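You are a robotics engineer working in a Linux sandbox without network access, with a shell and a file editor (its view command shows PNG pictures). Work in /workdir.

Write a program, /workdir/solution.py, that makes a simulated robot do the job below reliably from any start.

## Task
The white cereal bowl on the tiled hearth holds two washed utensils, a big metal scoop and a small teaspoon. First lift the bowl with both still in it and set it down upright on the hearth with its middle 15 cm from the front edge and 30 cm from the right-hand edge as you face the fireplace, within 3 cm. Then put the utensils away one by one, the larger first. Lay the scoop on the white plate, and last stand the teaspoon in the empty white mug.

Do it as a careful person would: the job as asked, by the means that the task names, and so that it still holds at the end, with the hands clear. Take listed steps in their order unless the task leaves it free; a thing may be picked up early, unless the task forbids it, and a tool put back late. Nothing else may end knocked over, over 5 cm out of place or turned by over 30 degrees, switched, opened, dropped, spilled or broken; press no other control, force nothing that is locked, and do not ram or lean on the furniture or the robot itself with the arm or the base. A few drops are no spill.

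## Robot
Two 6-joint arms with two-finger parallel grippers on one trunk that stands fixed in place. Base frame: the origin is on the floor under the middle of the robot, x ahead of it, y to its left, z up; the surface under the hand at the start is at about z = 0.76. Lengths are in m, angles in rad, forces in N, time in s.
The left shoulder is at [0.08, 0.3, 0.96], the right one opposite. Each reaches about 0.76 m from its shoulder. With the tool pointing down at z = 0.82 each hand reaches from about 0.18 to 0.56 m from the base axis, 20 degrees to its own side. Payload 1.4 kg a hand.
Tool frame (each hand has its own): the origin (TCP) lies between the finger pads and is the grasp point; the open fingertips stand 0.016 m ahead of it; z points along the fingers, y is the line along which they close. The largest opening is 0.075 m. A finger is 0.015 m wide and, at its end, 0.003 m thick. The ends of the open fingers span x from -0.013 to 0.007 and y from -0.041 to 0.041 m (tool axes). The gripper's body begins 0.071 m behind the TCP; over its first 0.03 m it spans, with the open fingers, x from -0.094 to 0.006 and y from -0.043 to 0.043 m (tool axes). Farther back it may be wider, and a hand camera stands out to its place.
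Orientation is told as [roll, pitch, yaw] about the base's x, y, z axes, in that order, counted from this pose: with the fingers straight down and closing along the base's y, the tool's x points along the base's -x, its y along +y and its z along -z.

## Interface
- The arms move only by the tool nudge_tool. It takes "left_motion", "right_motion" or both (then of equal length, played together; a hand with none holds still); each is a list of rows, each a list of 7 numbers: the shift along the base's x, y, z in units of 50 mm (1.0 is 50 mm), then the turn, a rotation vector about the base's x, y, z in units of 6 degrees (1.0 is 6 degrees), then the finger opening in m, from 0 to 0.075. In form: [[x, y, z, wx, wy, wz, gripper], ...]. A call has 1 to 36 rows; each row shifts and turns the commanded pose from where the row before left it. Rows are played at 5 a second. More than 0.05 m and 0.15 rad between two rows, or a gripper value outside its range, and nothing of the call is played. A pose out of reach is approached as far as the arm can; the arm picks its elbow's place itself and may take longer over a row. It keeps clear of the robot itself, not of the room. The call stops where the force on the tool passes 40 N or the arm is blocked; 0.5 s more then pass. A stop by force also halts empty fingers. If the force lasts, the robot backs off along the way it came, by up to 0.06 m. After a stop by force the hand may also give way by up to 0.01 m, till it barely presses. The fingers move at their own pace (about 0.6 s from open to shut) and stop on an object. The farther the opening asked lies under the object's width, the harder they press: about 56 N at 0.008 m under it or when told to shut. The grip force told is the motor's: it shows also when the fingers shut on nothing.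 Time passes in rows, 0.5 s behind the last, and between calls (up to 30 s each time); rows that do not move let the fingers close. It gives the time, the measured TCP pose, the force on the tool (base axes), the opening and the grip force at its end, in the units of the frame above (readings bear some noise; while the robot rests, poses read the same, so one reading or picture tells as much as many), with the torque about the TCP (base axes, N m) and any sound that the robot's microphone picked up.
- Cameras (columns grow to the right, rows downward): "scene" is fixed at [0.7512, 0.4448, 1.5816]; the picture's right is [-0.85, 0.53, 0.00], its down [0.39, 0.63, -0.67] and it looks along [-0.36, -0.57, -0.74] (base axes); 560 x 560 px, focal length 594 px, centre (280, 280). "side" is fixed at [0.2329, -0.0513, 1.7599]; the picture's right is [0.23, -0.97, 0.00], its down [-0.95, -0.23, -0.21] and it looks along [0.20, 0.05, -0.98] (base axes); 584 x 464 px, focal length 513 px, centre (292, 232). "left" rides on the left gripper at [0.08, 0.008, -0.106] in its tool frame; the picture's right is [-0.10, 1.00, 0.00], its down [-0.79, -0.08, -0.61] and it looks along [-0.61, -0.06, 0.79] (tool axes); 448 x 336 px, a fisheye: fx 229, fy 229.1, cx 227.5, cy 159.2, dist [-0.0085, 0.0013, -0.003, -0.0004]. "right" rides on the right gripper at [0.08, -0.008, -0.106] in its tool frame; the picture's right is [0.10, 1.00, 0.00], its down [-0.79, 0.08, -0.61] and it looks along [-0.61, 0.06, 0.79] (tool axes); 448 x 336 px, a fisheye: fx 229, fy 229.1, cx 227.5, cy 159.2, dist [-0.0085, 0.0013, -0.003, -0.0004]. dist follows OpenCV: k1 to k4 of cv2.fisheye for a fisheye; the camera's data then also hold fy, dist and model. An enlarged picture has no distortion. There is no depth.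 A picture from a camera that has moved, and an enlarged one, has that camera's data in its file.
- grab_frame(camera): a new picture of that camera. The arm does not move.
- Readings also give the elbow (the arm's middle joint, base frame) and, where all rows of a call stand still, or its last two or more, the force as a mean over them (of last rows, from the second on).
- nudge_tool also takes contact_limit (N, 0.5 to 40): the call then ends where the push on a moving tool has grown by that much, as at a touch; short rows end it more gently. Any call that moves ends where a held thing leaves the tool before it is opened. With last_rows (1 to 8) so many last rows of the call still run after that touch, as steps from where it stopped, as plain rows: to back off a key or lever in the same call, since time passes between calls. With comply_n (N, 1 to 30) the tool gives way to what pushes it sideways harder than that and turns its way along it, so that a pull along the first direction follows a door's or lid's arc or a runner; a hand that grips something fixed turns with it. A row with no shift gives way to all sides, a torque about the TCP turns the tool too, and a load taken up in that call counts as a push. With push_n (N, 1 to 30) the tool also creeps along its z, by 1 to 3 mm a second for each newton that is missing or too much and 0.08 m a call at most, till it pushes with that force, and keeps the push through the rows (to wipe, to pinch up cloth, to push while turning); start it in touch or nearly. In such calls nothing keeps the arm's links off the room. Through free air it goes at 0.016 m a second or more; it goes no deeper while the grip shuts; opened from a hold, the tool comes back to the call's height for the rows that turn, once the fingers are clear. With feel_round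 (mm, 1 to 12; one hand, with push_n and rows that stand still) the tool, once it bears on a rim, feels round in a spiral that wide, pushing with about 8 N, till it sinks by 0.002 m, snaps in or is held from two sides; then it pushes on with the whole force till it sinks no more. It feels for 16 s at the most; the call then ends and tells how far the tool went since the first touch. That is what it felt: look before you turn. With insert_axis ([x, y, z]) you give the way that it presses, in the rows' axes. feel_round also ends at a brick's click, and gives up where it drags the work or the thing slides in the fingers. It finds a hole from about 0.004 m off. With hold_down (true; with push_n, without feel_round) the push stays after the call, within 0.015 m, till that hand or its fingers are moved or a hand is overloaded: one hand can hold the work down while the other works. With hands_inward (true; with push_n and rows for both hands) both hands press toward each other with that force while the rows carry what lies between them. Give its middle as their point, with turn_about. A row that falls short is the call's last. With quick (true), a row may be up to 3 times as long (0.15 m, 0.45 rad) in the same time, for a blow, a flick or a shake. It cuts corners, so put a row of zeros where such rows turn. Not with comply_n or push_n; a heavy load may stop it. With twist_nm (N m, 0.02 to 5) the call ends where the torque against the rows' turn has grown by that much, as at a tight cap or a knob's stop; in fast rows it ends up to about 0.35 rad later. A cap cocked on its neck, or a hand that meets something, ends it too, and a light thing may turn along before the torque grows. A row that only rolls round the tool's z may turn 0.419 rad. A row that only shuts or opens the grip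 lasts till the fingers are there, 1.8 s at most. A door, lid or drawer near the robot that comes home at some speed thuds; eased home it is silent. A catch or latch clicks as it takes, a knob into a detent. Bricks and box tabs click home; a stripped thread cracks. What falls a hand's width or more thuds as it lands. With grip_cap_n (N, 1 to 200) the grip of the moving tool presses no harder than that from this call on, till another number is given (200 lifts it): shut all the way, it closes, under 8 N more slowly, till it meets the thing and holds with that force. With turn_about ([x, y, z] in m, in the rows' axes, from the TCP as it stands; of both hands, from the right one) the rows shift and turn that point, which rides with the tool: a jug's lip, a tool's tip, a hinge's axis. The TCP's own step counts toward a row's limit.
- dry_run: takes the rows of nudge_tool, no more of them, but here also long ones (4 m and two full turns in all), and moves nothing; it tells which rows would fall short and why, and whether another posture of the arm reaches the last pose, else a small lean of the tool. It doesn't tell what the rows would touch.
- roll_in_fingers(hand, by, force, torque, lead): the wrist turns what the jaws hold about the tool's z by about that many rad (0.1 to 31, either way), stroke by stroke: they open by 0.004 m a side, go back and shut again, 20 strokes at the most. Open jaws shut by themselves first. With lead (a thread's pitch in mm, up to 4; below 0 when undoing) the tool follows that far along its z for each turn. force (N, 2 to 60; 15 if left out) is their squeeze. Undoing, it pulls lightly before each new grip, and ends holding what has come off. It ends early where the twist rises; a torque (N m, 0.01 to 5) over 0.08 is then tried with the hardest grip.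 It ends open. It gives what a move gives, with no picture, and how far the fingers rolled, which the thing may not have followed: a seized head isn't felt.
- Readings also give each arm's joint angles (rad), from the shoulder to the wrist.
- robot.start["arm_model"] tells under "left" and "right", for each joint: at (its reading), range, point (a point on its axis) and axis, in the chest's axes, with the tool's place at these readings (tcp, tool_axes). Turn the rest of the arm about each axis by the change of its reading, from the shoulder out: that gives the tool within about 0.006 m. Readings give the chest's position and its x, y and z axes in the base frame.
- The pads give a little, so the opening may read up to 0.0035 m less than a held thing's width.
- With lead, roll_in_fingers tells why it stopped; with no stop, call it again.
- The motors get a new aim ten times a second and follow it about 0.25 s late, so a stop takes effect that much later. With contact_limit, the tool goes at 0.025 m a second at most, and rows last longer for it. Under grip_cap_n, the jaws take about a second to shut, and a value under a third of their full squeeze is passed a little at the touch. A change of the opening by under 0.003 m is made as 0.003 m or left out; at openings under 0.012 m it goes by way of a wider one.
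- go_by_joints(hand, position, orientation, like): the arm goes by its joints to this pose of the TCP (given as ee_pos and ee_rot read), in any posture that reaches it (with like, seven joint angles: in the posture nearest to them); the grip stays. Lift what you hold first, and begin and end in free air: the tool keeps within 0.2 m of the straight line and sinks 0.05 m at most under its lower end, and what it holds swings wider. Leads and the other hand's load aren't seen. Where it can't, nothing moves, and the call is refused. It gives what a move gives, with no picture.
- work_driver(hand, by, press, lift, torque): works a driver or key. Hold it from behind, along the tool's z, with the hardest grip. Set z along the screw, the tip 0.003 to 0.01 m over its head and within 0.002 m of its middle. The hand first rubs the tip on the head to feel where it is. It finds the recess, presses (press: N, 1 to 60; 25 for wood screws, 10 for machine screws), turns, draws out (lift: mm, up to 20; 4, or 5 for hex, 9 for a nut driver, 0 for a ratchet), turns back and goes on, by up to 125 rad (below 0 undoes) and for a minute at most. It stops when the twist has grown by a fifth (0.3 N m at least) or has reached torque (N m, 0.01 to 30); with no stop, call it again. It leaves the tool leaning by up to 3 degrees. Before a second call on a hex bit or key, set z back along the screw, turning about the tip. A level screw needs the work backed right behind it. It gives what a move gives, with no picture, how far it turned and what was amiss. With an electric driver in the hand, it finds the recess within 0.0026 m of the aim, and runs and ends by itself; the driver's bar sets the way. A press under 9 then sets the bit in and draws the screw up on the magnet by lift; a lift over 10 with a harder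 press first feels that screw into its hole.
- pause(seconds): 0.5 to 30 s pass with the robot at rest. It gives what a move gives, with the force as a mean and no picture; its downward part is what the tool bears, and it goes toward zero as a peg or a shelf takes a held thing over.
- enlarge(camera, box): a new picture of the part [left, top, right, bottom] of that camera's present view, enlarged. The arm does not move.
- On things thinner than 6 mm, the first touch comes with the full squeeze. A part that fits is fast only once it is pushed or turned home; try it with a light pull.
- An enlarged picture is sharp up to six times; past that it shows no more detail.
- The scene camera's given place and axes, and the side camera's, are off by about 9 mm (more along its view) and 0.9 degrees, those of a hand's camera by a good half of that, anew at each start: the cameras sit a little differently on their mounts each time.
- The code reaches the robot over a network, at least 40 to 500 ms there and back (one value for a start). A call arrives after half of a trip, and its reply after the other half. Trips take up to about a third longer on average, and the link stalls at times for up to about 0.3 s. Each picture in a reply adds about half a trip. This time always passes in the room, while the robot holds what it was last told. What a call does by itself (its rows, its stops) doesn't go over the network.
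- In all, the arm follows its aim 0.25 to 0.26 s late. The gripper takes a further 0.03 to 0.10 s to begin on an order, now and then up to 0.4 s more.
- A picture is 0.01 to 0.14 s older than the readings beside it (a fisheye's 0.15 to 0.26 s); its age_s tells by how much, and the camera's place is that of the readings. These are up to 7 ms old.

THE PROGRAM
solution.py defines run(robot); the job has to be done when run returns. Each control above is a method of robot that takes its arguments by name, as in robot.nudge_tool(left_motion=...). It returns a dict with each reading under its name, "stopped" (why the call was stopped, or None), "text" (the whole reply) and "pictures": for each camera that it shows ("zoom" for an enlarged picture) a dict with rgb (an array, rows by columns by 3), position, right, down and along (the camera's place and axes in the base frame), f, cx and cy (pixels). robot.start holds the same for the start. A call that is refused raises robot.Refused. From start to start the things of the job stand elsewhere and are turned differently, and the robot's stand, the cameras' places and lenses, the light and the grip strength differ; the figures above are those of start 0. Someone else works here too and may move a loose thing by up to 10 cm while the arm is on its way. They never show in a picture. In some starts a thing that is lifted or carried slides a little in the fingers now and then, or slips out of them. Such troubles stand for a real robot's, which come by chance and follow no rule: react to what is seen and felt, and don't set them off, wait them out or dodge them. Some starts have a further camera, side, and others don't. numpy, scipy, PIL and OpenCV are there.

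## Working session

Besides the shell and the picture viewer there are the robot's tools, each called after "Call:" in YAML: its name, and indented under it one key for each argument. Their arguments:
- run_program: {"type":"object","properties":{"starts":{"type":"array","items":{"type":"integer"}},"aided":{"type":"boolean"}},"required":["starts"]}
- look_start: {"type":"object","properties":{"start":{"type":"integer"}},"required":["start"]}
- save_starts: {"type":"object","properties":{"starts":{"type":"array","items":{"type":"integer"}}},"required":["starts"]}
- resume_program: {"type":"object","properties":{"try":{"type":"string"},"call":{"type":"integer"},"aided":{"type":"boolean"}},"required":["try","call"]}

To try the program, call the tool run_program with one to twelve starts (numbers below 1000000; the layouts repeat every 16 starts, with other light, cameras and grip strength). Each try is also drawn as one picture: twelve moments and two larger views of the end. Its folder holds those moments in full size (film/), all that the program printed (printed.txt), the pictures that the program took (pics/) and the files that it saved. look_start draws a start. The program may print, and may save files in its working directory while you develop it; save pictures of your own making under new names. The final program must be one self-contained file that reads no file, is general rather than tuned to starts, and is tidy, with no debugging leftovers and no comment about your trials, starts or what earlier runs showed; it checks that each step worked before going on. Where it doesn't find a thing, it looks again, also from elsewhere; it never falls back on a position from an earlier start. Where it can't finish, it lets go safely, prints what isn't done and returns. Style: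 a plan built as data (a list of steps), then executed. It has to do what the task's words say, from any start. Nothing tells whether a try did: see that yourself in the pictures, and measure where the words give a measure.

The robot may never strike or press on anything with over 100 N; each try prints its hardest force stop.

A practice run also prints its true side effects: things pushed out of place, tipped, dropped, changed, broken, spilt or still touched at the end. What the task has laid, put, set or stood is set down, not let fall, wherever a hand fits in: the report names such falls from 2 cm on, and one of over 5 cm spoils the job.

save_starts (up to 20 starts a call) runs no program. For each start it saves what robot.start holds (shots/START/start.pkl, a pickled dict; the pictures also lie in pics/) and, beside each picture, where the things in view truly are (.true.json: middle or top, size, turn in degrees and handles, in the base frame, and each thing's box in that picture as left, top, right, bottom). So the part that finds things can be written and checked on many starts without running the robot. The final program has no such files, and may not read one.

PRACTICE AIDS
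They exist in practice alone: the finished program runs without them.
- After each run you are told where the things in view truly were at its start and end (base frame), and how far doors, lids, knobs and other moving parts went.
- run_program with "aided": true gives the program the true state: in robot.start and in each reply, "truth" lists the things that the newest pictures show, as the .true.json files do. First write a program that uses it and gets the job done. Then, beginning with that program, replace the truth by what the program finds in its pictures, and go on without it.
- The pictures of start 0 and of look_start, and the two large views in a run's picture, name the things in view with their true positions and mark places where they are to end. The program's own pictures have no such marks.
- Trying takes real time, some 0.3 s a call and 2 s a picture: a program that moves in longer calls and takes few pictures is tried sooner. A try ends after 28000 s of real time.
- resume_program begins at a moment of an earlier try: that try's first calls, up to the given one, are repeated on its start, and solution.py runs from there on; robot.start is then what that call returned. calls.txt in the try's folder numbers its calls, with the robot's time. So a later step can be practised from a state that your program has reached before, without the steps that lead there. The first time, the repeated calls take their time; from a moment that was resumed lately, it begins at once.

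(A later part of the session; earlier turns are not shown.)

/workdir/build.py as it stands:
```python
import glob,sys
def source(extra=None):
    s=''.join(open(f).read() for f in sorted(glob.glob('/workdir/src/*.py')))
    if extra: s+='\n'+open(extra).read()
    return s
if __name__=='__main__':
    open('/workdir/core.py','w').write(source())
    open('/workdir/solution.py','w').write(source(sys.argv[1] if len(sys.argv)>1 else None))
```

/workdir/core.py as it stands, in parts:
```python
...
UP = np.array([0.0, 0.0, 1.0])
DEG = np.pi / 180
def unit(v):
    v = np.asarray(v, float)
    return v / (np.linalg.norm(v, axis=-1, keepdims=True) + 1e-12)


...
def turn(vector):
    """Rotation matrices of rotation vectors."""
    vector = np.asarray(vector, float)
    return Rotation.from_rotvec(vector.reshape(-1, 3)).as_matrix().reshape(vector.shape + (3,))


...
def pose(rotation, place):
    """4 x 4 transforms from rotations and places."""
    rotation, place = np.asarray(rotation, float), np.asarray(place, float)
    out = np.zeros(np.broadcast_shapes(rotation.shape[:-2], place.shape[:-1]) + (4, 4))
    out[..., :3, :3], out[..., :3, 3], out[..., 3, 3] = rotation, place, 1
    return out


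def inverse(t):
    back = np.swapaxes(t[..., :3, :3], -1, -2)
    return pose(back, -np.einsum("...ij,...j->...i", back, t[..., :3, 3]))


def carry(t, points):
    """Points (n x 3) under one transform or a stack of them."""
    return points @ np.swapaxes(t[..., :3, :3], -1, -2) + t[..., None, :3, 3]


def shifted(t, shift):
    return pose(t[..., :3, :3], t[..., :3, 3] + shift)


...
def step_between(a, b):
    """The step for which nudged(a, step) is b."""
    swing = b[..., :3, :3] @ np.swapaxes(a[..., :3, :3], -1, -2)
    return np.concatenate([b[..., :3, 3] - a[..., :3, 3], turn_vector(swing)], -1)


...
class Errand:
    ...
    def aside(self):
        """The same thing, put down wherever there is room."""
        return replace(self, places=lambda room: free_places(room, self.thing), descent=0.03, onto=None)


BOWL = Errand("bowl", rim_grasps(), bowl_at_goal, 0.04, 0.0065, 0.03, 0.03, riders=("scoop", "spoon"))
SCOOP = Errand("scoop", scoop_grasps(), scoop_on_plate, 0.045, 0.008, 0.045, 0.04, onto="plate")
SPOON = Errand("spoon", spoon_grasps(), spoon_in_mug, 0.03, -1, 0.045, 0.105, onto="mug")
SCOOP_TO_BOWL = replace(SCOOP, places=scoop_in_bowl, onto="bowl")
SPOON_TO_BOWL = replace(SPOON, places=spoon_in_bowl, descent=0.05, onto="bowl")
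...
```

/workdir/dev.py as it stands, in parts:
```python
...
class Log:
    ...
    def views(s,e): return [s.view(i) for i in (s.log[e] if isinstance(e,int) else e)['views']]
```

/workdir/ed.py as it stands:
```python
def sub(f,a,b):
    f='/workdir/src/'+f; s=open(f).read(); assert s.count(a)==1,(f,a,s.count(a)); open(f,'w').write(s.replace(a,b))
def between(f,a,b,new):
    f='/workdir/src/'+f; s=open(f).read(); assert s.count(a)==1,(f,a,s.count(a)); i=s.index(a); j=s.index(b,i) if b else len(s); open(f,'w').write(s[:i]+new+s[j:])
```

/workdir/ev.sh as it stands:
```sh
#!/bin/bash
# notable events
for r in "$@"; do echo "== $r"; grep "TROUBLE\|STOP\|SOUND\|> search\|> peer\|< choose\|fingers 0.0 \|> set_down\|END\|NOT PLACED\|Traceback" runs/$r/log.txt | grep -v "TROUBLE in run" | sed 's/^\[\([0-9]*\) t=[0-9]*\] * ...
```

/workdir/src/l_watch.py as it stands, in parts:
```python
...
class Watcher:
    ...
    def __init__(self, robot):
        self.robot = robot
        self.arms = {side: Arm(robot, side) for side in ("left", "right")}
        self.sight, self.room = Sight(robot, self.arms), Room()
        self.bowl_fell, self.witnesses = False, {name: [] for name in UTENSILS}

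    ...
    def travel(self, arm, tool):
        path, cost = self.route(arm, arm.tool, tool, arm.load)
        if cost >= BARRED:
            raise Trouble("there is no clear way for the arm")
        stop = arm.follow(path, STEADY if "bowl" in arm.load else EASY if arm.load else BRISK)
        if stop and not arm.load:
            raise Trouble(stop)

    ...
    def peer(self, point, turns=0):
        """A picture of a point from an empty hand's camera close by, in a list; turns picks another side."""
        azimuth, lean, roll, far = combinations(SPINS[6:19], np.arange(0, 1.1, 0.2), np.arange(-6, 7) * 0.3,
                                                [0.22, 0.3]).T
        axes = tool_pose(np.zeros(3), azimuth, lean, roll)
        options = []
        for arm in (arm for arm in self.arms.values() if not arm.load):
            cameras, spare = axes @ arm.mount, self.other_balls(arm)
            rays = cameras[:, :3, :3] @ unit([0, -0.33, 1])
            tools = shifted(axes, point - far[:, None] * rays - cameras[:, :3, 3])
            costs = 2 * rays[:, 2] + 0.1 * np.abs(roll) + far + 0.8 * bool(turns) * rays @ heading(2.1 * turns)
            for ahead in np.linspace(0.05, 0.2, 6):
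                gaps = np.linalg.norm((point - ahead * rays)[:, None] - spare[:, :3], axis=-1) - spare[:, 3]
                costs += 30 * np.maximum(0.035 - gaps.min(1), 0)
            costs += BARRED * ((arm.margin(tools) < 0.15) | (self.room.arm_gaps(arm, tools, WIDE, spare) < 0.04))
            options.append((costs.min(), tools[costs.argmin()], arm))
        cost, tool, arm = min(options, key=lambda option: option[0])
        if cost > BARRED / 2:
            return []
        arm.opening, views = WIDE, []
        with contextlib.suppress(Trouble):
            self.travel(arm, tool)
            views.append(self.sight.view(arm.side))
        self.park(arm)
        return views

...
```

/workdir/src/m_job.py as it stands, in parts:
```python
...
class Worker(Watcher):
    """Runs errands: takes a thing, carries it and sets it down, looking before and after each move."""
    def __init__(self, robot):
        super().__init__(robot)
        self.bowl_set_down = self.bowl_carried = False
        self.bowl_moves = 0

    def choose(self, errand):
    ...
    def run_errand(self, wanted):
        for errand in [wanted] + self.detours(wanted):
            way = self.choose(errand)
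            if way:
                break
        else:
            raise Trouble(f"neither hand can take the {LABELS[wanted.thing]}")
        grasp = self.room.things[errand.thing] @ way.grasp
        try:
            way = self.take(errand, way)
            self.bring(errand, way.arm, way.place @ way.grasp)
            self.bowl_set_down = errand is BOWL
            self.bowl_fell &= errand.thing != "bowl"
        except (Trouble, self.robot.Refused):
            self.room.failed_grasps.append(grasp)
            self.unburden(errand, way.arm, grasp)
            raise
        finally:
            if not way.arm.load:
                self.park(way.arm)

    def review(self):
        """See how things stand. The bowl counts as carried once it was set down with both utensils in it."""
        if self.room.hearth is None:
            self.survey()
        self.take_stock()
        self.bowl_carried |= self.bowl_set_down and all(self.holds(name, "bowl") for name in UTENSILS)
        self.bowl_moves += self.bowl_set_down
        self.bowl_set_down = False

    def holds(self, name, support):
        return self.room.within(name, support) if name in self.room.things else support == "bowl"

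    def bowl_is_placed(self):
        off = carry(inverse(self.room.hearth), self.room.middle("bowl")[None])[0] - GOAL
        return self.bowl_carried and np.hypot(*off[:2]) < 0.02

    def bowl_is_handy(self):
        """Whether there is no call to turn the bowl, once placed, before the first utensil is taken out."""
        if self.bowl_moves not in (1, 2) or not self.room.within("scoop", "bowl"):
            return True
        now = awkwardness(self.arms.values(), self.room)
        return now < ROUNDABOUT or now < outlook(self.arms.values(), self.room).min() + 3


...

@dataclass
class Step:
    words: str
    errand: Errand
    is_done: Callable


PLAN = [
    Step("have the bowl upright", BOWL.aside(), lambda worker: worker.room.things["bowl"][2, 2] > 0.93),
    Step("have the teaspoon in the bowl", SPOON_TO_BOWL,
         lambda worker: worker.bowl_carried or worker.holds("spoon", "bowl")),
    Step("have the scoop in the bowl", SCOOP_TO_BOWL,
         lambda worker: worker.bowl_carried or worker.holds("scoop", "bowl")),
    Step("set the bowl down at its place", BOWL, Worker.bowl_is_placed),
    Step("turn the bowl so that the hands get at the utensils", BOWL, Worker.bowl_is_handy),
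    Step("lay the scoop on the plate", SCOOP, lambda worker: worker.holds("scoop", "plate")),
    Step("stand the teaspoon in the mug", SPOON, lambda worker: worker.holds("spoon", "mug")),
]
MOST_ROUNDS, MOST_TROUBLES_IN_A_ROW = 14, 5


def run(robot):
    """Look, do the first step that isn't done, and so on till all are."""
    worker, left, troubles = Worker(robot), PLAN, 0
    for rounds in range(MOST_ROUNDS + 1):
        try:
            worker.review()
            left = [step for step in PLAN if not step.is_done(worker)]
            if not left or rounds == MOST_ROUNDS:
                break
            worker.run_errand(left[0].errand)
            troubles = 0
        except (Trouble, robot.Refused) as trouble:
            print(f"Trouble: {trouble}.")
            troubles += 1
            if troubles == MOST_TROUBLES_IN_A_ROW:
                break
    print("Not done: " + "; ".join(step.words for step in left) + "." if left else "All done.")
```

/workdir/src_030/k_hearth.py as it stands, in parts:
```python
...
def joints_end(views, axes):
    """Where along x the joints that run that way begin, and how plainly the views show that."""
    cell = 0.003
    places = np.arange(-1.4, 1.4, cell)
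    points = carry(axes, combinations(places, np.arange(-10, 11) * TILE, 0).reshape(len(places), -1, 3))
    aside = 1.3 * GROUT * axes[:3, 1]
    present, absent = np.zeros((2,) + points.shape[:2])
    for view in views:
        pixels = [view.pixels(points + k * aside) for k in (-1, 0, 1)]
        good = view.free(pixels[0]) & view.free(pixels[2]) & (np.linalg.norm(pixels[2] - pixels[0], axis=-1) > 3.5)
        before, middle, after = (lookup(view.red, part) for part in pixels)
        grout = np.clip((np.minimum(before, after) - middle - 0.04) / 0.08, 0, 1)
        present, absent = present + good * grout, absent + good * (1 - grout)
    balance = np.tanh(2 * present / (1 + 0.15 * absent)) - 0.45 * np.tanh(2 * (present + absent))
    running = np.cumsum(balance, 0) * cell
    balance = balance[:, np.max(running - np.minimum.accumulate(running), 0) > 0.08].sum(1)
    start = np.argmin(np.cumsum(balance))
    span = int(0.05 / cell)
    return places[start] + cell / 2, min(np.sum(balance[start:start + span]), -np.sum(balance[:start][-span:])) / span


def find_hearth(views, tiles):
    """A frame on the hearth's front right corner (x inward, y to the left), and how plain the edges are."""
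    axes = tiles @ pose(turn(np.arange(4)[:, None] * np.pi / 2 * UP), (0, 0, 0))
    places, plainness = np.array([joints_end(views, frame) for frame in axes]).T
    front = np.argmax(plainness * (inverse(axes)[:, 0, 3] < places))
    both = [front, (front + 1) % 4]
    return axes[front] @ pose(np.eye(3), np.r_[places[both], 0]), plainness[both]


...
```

View /workdir/v/b.png

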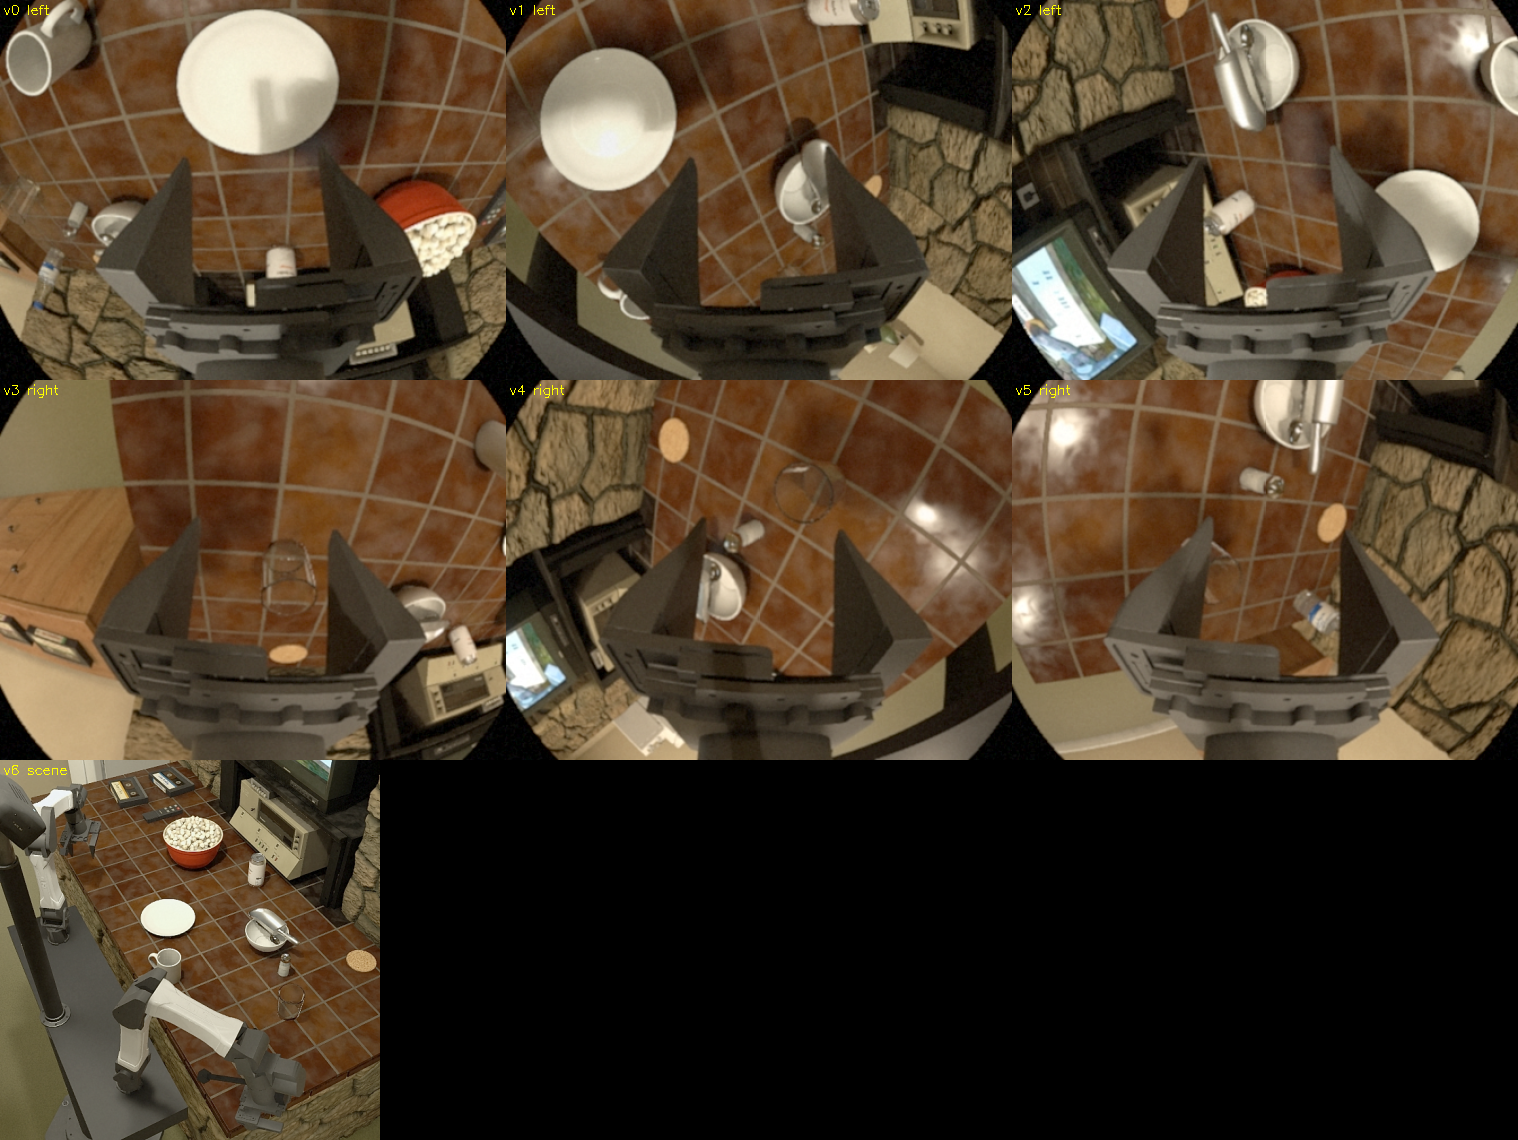

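```bash
cd /workdir && export OMP_NUM_THREADS=1 && python - <<'E'
from ed import *
sub('k_hearth.py','''    start = np.argmin(np.cumsum(balance))
''','''    running = np.cumsum(balance)
    start = np.argmin(running[:np.argmax(running - np.minimum.accumulate(running)) + 1])
''')
sub('k_hearth.py','''    front = np.argmax(plainness * (inverse(axes)[:, 0, 3] < places))
''','''    front = np.argmax(places - inverse(axes)[:, 0, 3])  # the edge that the robot stands before
''')
E
python build.py; cat > t_he.py <<'E'
from t_re import *
np.set_printoptions(precision=2,suppress=True,linewidth=200)
for run in sys.argv[1:]:
    try: L=Log(run); e=next(e for e in L.log if e['tag']=='hearth')
    except Exception: continue
    vs=L.views(e); out=[]
    t=e['truth']['hearth front strip']; a=np.radians(t['yaw']+90); u=np.array([np.cos(a),np.sin(a)]); v=np.array([-u[1],u[0]]); o=np.array(t['top'][:2])-0.145*u-0.95*v
    for sel in ([vs] if len(vs)==7 else [vs,[v for v in vs if v.camera!='side']]):
        h,p=find_hearth(sel,e['tiles']); d=step_between(np.eye(4),inverse(e['W']@pose(turn(a*UP),[o[0],o[1],0.76]))@h)
        out.append('%d views %s err %.0f %.0f %.0f'%(len(sel),p,d[0]*1e3,d[1]*1e3,d[5]/DEG))
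    print(run,' | '.join(out),flush=True)
E
ls runs | grep "^03[4-9]" | xargs -n 18 -P2 python t_he.py | sort
```

```text
034_start16 7 views [3.59 1.76] err -2 1 0
034_start21 7 views [2.9  1.91] err -2 -1 0
034_start23 7 views [3.35 1.55] err -2 2 -0
034_start27 7 views [3.74 1.63] err -1 1 0
034_start28 7 views [2.93 0.94] err -2 2 0
034_start30 7 views [3.05 1.41] err -2 -1 -0
034_start31 7 views [4.29 1.39] err -2 1 0
034_start35 7 views [2.38 1.98] err -5 1 0
035_start12 7 views [1.96 1.67] err -2 2 0
035_start14 7 views [3.75 1.93] err -2 -1 0
035_start23 7 views [3.31 1.49] err -2 -1 -0
035_start28 7 views [2.96 1.01] err -2 2 0
035_start30 7 views [3.19 1.48] err -2 -1 -0
035_start31 7 views [4.26 1.19] err -2 1 0
036_start15 8 views [3.33 1.92] err -2 -2 -0 | 7 views [3.29 1.91] err -2 -2 -0
036_start29 8 views [3.81 1.83] err -2 -1 0 | 7 views [2.9  1.83] err -2 -1 0
036_start36 8 views [3.97 1.89] err -2 1 -0 | 7 views [3.88 1.89] err -2 1 -0
036_start40 8 views [3.8  2.07] err -1 1 -0 | 7 views [2.85 1.88] err -1 1 -0
036_start42 8 views [1.99 1.88] err -5 -2 0 | 7 views [1.99 2.13] err -5 1 0
036_start44 8 views [4.44 1.56] err -2 -1 0 | 7 views [2.04 1.27] err -2 2 0
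037_start32 8 views [4.74 1.55] err -2 -1 0 | 7 views [4.65 1.53] err -2 -1 0
037_start36 8 views [3.99 1.81] err -2 1 -0 | 7 views [3.91 1.81] err -2 1 -0
037_start38 8 views [4.64 1.78] err -2 -1 0 | 7 views [4.59 1.03] err -2 2 0
037_start42 8 views [1.95 1.87] err -5 -2 0 | 7 views [1.95 2.11] err -5 1 0
037_start43 8 views [4.42 1.74] err -2 -2 0 | 7 views [3.59 1.88] err -2 1 0
037_start51 8 views [1.93 1.71] err -5 1 0 | 7 views [1.59 1.5 ] err -2 1 0
038_start100 8 views [4.47 1.83] err -2 -2 0 | 7 views [3.89 1.62] err -2 4 0
038_start101 8 views [3.32 1.69] err -2 2 0 | 7 views [2.8  1.67] err -2 2 0
038_start102 8 views [4.85 1.24] err -2 2 0 | 7 views [4.83 1.25] err -2 2 0
038_start103 8 views [3.9  1.94] err -2 -1 0 | 7 views [2.97 1.16] err -2 2 0
038_start42 8 views [1.94 1.9 ] err -5 -2 0 | 7 views [1.93 2.14] err -5 1 0
038_start58 8 views [2.41 2.13] err -5 1 0 | 7 views [2.44 2.04] err -5 1 0
039_start104 7 views [3.72 1.55] err -2 -2 -0
039_start105 7 views [4.24 1.18] err -2 -1 -0
039_start106 7 views [2.4  1.63] err -2 0 0
039_start107 7 views [3.45 1.58] err -2 -5 -0
039_start108 7 views [2.41 0.81] err -2 2 0
039_start115 7 views [1.97 1.95] err -2 1 0
```

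```bash
cd /workdir && grep -v "find_standing\|route \|> park\|> look_round\|> let_go\|< look_round \[\]\|> run_err\|TROUBLE in run\|< take\|place_on\|> choose" runs/039_start115/log.txt | sed 's/^\[\([0-9]*\) t=[0-9]*\] */\1 /; s/find_//' | cut -c1-160 | awk '$1>=20 && $1<=125' | grep -v "lying\|hand view\|take_stock\|> take\|> unburden"
```

```text
20 > peer [0.755 0.396 0.826] 0
23 < choose Way(left cost5.26 grasp[-0.003 -0.068  0.054] place(0.633 -0.062 0.760 hd-105 dip-0 up1.00)) 6s
27 reach miss [ 0.758 -3.336  1.644  0.154 -0.479  0.106] F [-2.4  0.9  2.2]
29 reach miss [ 0.652 -0.422  0.453  0.129 -0.236 -0.003] F [-7.9  0.   2. ]
30 fingers 0.0 w0.0129
31 play 26 tool [0.74  0.3   0.841] F [-1.7  0.  -4. ] w0.0126 lag [0.048 0.134]
31 > bring bowl left [ 0.568 -0.042  0.814]
34 #38 held bowl v[14, 13] sc0.09 seen0.50 ag0.41 2nd0.06 (0.744 0.368 0.794 hd0 dip-2 up0.99) ERR(4 -5 6) 
35 play 30 tool [0.619 0.147 0.849] F [-7.3 -0.5 -3.8] w0.0043 lag [0.049 0.184]
36 play 19 tool [ 0.573 -0.041  0.848] F [-1.6  0.1 -3.3] w0.0043 lag [0.04  0.165]
39 #46 held bowl v[17, 16] sc0.08 seen0.63 ag0.43 2nd0.06 (0.644 -0.051 0.781 hd-101 dip6 up0.99) ERR(-1 -3 1) 
39 > set_down bowl left [ 0.565 -0.035  0.824]
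40 play 9 tool [ 0.561 -0.037  0.834] F [ 1.3 -0.2 -5.9] w0.0043 lag [0.054 0.192]
41 play 6 tool [ 0.564 -0.035  0.844] F [-2.8  0.3 -6.4] w0.0043 lag [0.06  0.205]
42 play 4 tool [ 0.564 -0.034  0.851] F [ 1.6 -0.7 -6.2] w0.0043 lag [0.059 0.204]
42 reach miss [-1.168  0.555  1.912 -0.179 -0.054  0.   ] F [ 1.6 -0.7 -6.2]
43 play 7 tool [ 0.565 -0.035  0.845] F [ 1.4 -1.3 -3.8] w0.0043 lag [0.044 0.173]
44 play 7 tool [ 0.566 -0.035  0.829] F [-9.6  2.1 -3.3] w0.0043 lag [0.041 0.172]
45 play 4 tool [ 0.566 -0.035  0.828] F [ 2.4 -0.2 -3. ] w0.0043 lag [0.038 0.169]
46 play 4 tool [ 0.566 -0.036  0.826] F [-2.5  0.5 -2.8] w0.0043 lag [0.037 0.16 ]
46 reach miss [ 0.772 -1.235  0.174 -0.236 -0.444 -0.264] F [-2.5  0.5 -2.8]
47 play 10 tool [ 0.564 -0.035  0.824] F [-0.2  0.3 -0.3] w0.0043 lag [0.001 0.003]
48 fingers 0.04 w0.0396
52 > peer [ 0.655 -0.092  0.835] 0
55 < choose Way(right cost2.35 grasp[-0.05  -0.046  0.054] place(0.633 -0.062 0.760 hd-30 dip-0 up1.00)) 6s
60 reach miss [-2.545 -0.239 -2.876 -0.151  0.43  -0.071] F [-5.  -2.5  0.9]
62 reach miss [ 0.436 -0.243  1.007  0.097 -0.25   0.007] F [-5.3 -3.1  2.1]
63 fingers 0.0 w0.0126
64 play 24 tool [ 0.611 -0.004  0.849] F [-2.5 -1.2 -2.1] w0.0048 lag [0.028 0.073]
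65 ! TROUBLE in take the bowl doesn't come up with the fingers
66 fingers 0.04 w0.0405
70 > peer [ 0.661 -0.089  0.833] 0
73 < choose Way(right cost2.92 grasp[-0.05  -0.046  0.054] place(0.633 -0.062 0.760 hd-30 dip-0 up1.00)) 5s
78 reach miss [-0.374  1.673  2.048  0.411 -0.219 -0.085] F [-3.2 -2.1  1.1]
80 reach miss [ 1.15   0.889  0.566  0.128 -0.109 -0.125] F [-5.8 -3.4  0.9]
81 fingers 0.0 w0.0125
82 play 24 tool [ 0.607 -0.009  0.839] F [-10.7  -7.8  -3.8] w0.0039 lag [0.039 0.112]
83 ! TROUBLE in take the bowl doesn't come up with the fingers
84 fingers 0.04 w0.0398
88 > peer [ 0.665 -0.079  0.83 ] 0
91 < choose Way(right cost3.16 grasp[-0.058 -0.036  0.054] place(0.633 -0.062 0.760 hd-30 dip-0 up1.00)) 6s
96 reach miss [ 0.162  0.906  0.778 -0.065 -0.289 -0.134] F [-2.  -1.5  1.1]
98 reach miss [ 0.543  1.38   0.543 -0.103 -0.245 -0.212] F [-9.4 -6.   2.9]
99 fingers 0.0 w0.0098
100 STOP stopped in row 17 (right hand): the held thing left the tool; the commanded pose is now the measured one
101 play 24 tool [0.64  0.004 0.885] F [0.9 0.5 0.2] w0.0000 lag [0. 0.]
101 ! TROUBLE in take the bowl is out of the fingers
102 fingers 0.04 w0.0400
105 > peer [ 0.662 -0.064  0.792] 0
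108 #139 fallen bowl v[34, 35] sc0.26 seen0.68 ag0.57 2nd0.16 (0.637 -0.071 0.760 hd-105 dip-0 up1.00) ERR(-2 -3 0) 
108 #141 fallen bowl v[34, 35] sc0.26 seen0.68 ag0.57 2nd0.16 (0.637 -0.071 0.760 hd-105 dip-0 up1.00) ERR(-2 -3 0) 
109 > peer [ 0.666 -0.077  0.835] 0
113 < choose Way(left cost3.06 grasp[-0.068 -0.003  0.054] place(0.633 -0.062 0.760 hd-60 dip-0 up1.00)) 6s
116 #152 fallen bowl v[40, 39] sc0.27 seen0.62 ag0.74 2nd0.12 (0.638 -0.070 0.760 hd-105 dip-0 up1.00) ERR(-1 -3 0) 
118 reach miss [-1.774  1.311 -2.861  0.229  0.504 -0.006] F [-3.5  1.6  0.8]
120 reach miss [ 1.075  0.116 -0.916 -0.244  0.     0.167] F [-9.6  3.6  2.5]
121 fingers 0.0 w0.0104
122 play 25 tool [0.656 0.    0.833] F [-12.8   5.6  -3.5] w0.0104 lag [0.051 0.137]
122 > bring bowl left [ 0.596 -0.005  0.814]
125 #159 held bowl v[42, 41] sc0.19 seen0.53 ag0.67 2nd0.12 (0.638 -0.071 0.789 hd-105 dip-6 up0.99) ERR(1 -1 1) 
```

```bash
cd /workdir && export OMP_NUM_THREADS=1 && cat > t_bg.py <<'E'
from dev import *; from core import *; import sys
np.set_printoptions(precision=2,suppress=True,linewidth=200)
for run in sys.argv[1:]:
    try: L=Log(run)
    except Exception: continue
    cur=None; rows=[]
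    for e in L.log:
        if e['tag']=='take': cur=None; things=e['things']
        if e['tag']=='play' and 'bowl' in e['load']:
            if cur is None:
                g=inverse(e['load']['bowl']); r=unit(g[:3,3]*[1,1,0]); t=np.cross(UP,r)
                side=np.sign(g[:3,1]@r)
                cur=[e['side'][0],'slant%4.0f'%(np.arcsin(g[:3,2]@t)/DEG),'xz%5.2f'%g[2,0],'yr%+.0f'%side,'h%.0f r%.0f'%(g[2,3]*1e3,np.hypot(*g[:2,3])*1e3)]
                s=e['load'].get('scoop')
                if s is not None: d=carry(g@s,np.array([[-0.03,0,0]]))[0]; cur.append('scoop r%+.0f t%+.0f'%(d@r*1e3,d@t*1e3))
                rows.append(cur)
            w='%.1f'%(e['width']*1e3)
            if abs(float(w)-(float(cur[-1]) if cur[-1][0].isdigit() else -9))>0.5: cur.append(w)
    for r in rows: print(run[:3]+'_'+run[9:],*r)
E
python t_bg.py $(ls runs | grep "^03[1-9]")
```

```text
031_13 r slant  -2 xz 0.00 yr-1 h56 r71 scoop r-25 t+6 12.2
031_17 l slant  39 xz-0.60 yr-1 h50 r71 scoop r-22 t-12 11.8 11.0
031_2 r slant  -1 xz-0.00 yr-1 h55 r72 scoop r-26 t+6 12.2
031_5 r slant  -2 xz 0.00 yr-1 h55 r72 scoop r-25 t+5 12.4
031_7 r slant  18 xz-0.32 yr-1 h53 r72 scoop r-24 t+11 9.7
031_9 r slant -49 xz-0.72 yr+1 h50 r73 scoop r-19 t-17 10.8
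032_17 l slant  49 xz-0.72 yr-1 h49 r67 12.6 12.0
033_17 r slant  -7 xz-0.15 yr+1 h52 r72 scoop r-1 t+13 10.7 3.2
034_16 r slant   1 xz-0.00 yr+1 h55 r71 scoop r-20 t+8 5.3
034_16 r slant -18 xz-0.32 yr+1 h53 r72 scoop r-12 t+29 11.1 10.0
034_21 r slant -18 xz-0.32 yr+1 h53 r72 scoop r-25 t-9 11.4
034_23 r slant  18 xz-0.32 yr-1 h52 r72 scoop r-24 t+7 9.9 9.2
034_27 l slant  39 xz-0.60 yr-1 h54 r69 scoop r-23 t+4 10.8
034_28 r slant   2 xz 0.01 yr+1 h55 r71 scoop r-27 t-6 12.1 11.3
034_30 r slant -39 xz-0.60 yr+1 h53 r72 scoop r-25 t-8 11.8
034_31 l slant  39 xz-0.60 yr-1 h52 r70 scoop r-25 t+5 11.5
034_31 r slant -28 xz-0.46 yr+1 h51 r70 9.7
034_35 l slant  59 xz-0.81 yr-1 h47 r72 scoop r-18 t+15 11.0 9.7
034_35 r slant -51 xz-0.72 yr+1 h55 r69 12.3 11.7 10.6
035_12 r slant   2 xz 0.00 yr+1 h55 r73 scoop r-23 t+9 11.9
035_14 r slant -39 xz-0.61 yr+1 h51 r73 scoop r-24 t-8 10.3
035_23 r slant  19 xz-0.32 yr-1 h50 r73 scoop r-24 t+10 9.9
035_28 r slant   8 xz-0.16 yr-1 h52 r75 scoop r-25 t+6 4.3
035_28 r slant  -2 xz 0.00 yr-1 h55 r73 scoop r-32 t+5 12.1
035_30 r slant -39 xz-0.60 yr+1 h52 r73 scoop r-23 t-13 9.9
035_31 l slant  39 xz-0.60 yr-1 h52 r71 scoop r-25 t+6 11.0
036_15 l slant  38 xz-0.60 yr-1 h51 r72 scoop r-26 t-4 10.4 9.7 4.3
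036_29 r slant   1 xz 0.00 yr+1 h54 r72 scoop r-24 t+8 12.2
036_36 l slant -39 xz-0.60 yr+1 h51 r72 scoop r-16 t-19 10.3
036_36 r slant  18 xz-0.31 yr-1 h52 r71 10.3
036_40 l slant  49 xz-0.72 yr-1 h50 r70 scoop r-25 t+2 12.6
036_42 l slant  28 xz-0.46 yr-1 h48 r71 scoop r-25 t-9 11.5
036_44 r slant   8 xz-0.16 yr-1 h53 r74 scoop r-25 t+5 11.4
037_32 r slant  -2 xz-0.00 yr-1 h55 r72 scoop r-25 t-4 12.2 8.7
037_36 l slant -49 xz-0.72 yr+1 h50 r71 scoop r-17 t-19 10.5
037_36 r slant -19 xz-0.32 yr+1 h53 r72 scoop r-16 t+21 11.2
037_38 r slant -49 xz-0.72 yr+1 h51 r73 scoop r-21 t-13 10.2
037_42 l slant  18 xz-0.32 yr-1 h52 r71 scoop r-22 t-14 11.2
037_42 r slant -19 xz-0.32 yr+1 h53 r71 scoop r-26 t-7 10.9
037_43 l slant  39 xz-0.60 yr-1 h54 r69 scoop r-25 t+1 10.8 2.9
037_51 l slant  59 xz-0.81 yr-1 h54 r68 scoop r-22 t+14 13.5
037_51 r slant -29 xz-0.47 yr+1 h54 r71 scoop r-18 t+17 9.7
037_51 r slant -29 xz-0.46 yr+1 h53 r71 10.3
037_51 r slant -50 xz-0.72 yr+1 h54 r69 10.8
038_100 l slant -39 xz-0.61 yr+1 h52 r73 scoop r-16 t-20 10.1
038_101 r slant  -2 xz-0.00 yr-1 h56 r71 scoop r-25 t+4 12.2
038_102 r slant -50 xz-0.72 yr+1 h53 r70 scoop r-20 t-14 11.8 10.6
038_103 r slant  18 xz-0.32 yr-1 h52 r73 scoop r-24 t+9 9.5 2.9
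038_42 l slant  18 xz-0.32 yr-1 h50 r73 scoop r-23 t-14 11.8
038_58 l slant  28 xz-0.47 yr-1 h52 r72 scoop r-24 t-10 10.3
038_58 r slant  19 xz-0.32 yr-1 h52 r74 scoop r-23 t-10 11.4
039_105 r slant  59 xz-0.81 yr-1 h48 r71 scoop r-15 t+22 12.3 11.5
039_107 l slant  48 xz-0.72 yr-1 h49 r72 scoop r-22 t+11 10.5
039_108 r slant  -8 xz-0.16 yr+1 h55 r72 scoop r-25 t+9 11.3
039_115 l slant  59 xz-0.81 yr-1 h53 r68 scoop r-22 t+14 12.6 4.3
039_115 r slant -51 xz-0.72 yr+1 h56 r69 scoop r-31 t-3 4.8
039_115 r slant -50 xz-0.72 yr+1 h55 r67 scoop r-27 t-10 3.9
039_115 r slant -61 xz-0.82 yr+1 h54 r71 scoop r-17 t-18 0.0
039_115 l slant -49 xz-0.71 yr+1 h48 r72 scoop r-3 t-24 10.4
```

```bash
cd /workdir && export OMP_NUM_THREADS=1 && ls shots/*/pics/000_side.png | wc -l; ls shots | wc -l; python - <<'E'
from ed import *
sub('m_job.py','''        self.bowl_moves = 0
''','''        self.bowl_turns = 0
''')
sub('m_job.py','''        self.bowl_moves += self.bowl_set_down
''','')
sub('m_job.py','''        grasp = self.room.things[errand.thing] @ way.grasp
        try:
''','''        grasp = self.room.things[errand.thing] @ way.grasp
        self.bowl_turns += errand is BOWL and self.bowl_carried
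        try:
''')
sub('m_job.py','''if self.bowl_moves not in (1, 2) or not self.room''','''if not self.bowl_is_placed() or self.bowl_turns >= 2 or not self.room''')
sub('m_job.py','except (Trouble, self.robot.Refused):','except self.setbacks:')
sub('m_job.py','''        with contextlib.suppress(Trouble):
            if arm.load:''','''        with contextlib.suppress(*self.setbacks):
            if arm.load:''')
sub('m_job.py','''            with contextlib.suppress(Trouble):
                self.travel(arm, shifted(grasp''','''            with contextlib.suppress(*self.setbacks):
                self.travel(arm, shifted(grasp''')
sub('l_watch.py','''        self.robot = robot
''','''        self.setbacks = Trouble, robot.Refused, ValueError  # the last from a fit that has nothing to go by
''')
between('m_job.py','@dataclass\nclass Step',None,'''@dataclass
class Step:
    words: str
    errand: Errand
    is_done: Callable
    asked: bool = False  # by the task; the other steps mend a mishap or ease what follows


PLAN = [
    Step("have the bowl upright", BOWL.aside(), lambda worker: worker.room.things["bowl"][2, 2] > 0.93),
    Step("have the teaspoon in the bowl", SPOON_TO_BOWL,
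         lambda worker: worker.bowl_carried or worker.holds("spoon", "bowl")),
    Step("have the scoop in the bowl", SCOOP_TO_BOWL,
         lambda worker: worker.bowl_carried or worker.holds("scoop", "bowl")),
    Step("set the bowl down at its place", BOWL, Worker.bowl_is_placed, asked=True),
    Step("turn the bowl so that the hands get at the utensils", BOWL, Worker.bowl_is_handy),
    Step("lay the scoop on the plate", SCOOP, lambda worker: worker.holds("scoop", "plate"), asked=True),
    Step("stand the teaspoon in the mug", SPOON, lambda worker: worker.holds("spoon", "mug"), asked=True),
]
MOST_ROUNDS, MOST_TROUBLES_IN_A_ROW = 14, 5


def run(robot):
    """Look, do the first step that isn't done, and so on till all are."""
    worker, left, troubles = Worker(robot), [step for step in PLAN if step.asked], 0
    for rounds in range(MOST_ROUNDS + 1):
        try:
            worker.review()
            left = [step for step in PLAN if not step.is_done(worker)]
            if not left or rounds == MOST_ROUNDS:
                break
            worker.run_errand(left[0].errand)
            troubles = 0
        except worker.setbacks as trouble:
            print(f"Trouble: {trouble}.")
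            troubles += 1
            if troubles == MOST_TROUBLES_IN_A_ROW:
                break
    print("Not seen to be done: " + "; ".join(step.words for step in left) + "." if left else "All done.")
''')
E
grep -n "self.robot" src/l_watch.py src/m_job.py; ./ev.sh 039_start{115,105,107,108}
```

```text
36
36
src/l_watch.py:107:        self.sight.anchor(self.robot.start["pictures"])
== 039_start115
20 peer  0;23 Way(left cost5.26  hd-105;30 w0.0129;39 set_down bowl left ;52 peer  0;55 Way(right cost2.35  hd-30;63 w0.0126;65 ! TROUBLE in take the bowl doesn't come up with the fingers;70 peer  0;73 Way(right cost2.92  hd-30;81 w0.0125;83 ! TROUBLE in take the bowl doesn't come up with the fingers;88 peer  0;91 Way(right cost3.16  hd-30;99 w0.0098;100 STOP stopped in row 17 (right hand): the held thing left the tool; the commanded pose is now the measured ;101 ! TROUBLE in take the bowl is out of the fingers;105 peer  0;109 peer  0;113 Way(left cost3.06  hd-60;121 w0.0104;129 set_down bowl left ;140 peer  0;143 Way(left cost1.90  hd60;151 w0.0210;160 set_down scoop left ;171 peer  0;174 Way(left cost2.47  hd-90;183 w0.0013;193 set_down spoon left ;203 END pics 75 cpu 189.438961687 MB 395;
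== 039_start105
20 peer  0;23 Way(right cost4.08  hd14;31 w0.0123;39 set_down bowl right ;49 peer  0;52 Way(right cost1.45  hd-75;60 w0.0203;68 set_down scoop right ;80 peer  0;83 Way(right cost0.42  hd-75;91 w0.0077;99 peer  0;102 set_down spoon right ;112 END pics 46 cpu 102.610764101 MB 380;
== 039_start107
20 peer  0;23 Way(left cost3.45  hd-91;33 w0.0105;40 hand view  left NOT PLACED ;42 set_down bowl left ;53 peer  0;56 Way(left cost1.36  hd-60;64 w0.0207;73 set_down scoop left ;83 peer  0;86 Way(right cost1.18  hd180;94 w0.0082;98 peer  0;103 hand view  right NOT PLACED ;105 set_down spoon right ;116 END pics 46 cpu 117.282301055 MB 385;
== 039_start108
18 peer  0;23 peer  0;26 Way(right cost1.82  hd-120;35 w0.0113;44 set_down bowl right ;53 peer  0;56 Way(right cost0.89  hd-165;64 w0.0195;73 set_down scoop right ;85 peer  0;88 Way(right cost1.95  hd-135;97 w0.0076;103 hand view  right NOT PLACED ;105 set_down spoon right ;115 END pics 46 cpu 97.772134079 MB 362;
```

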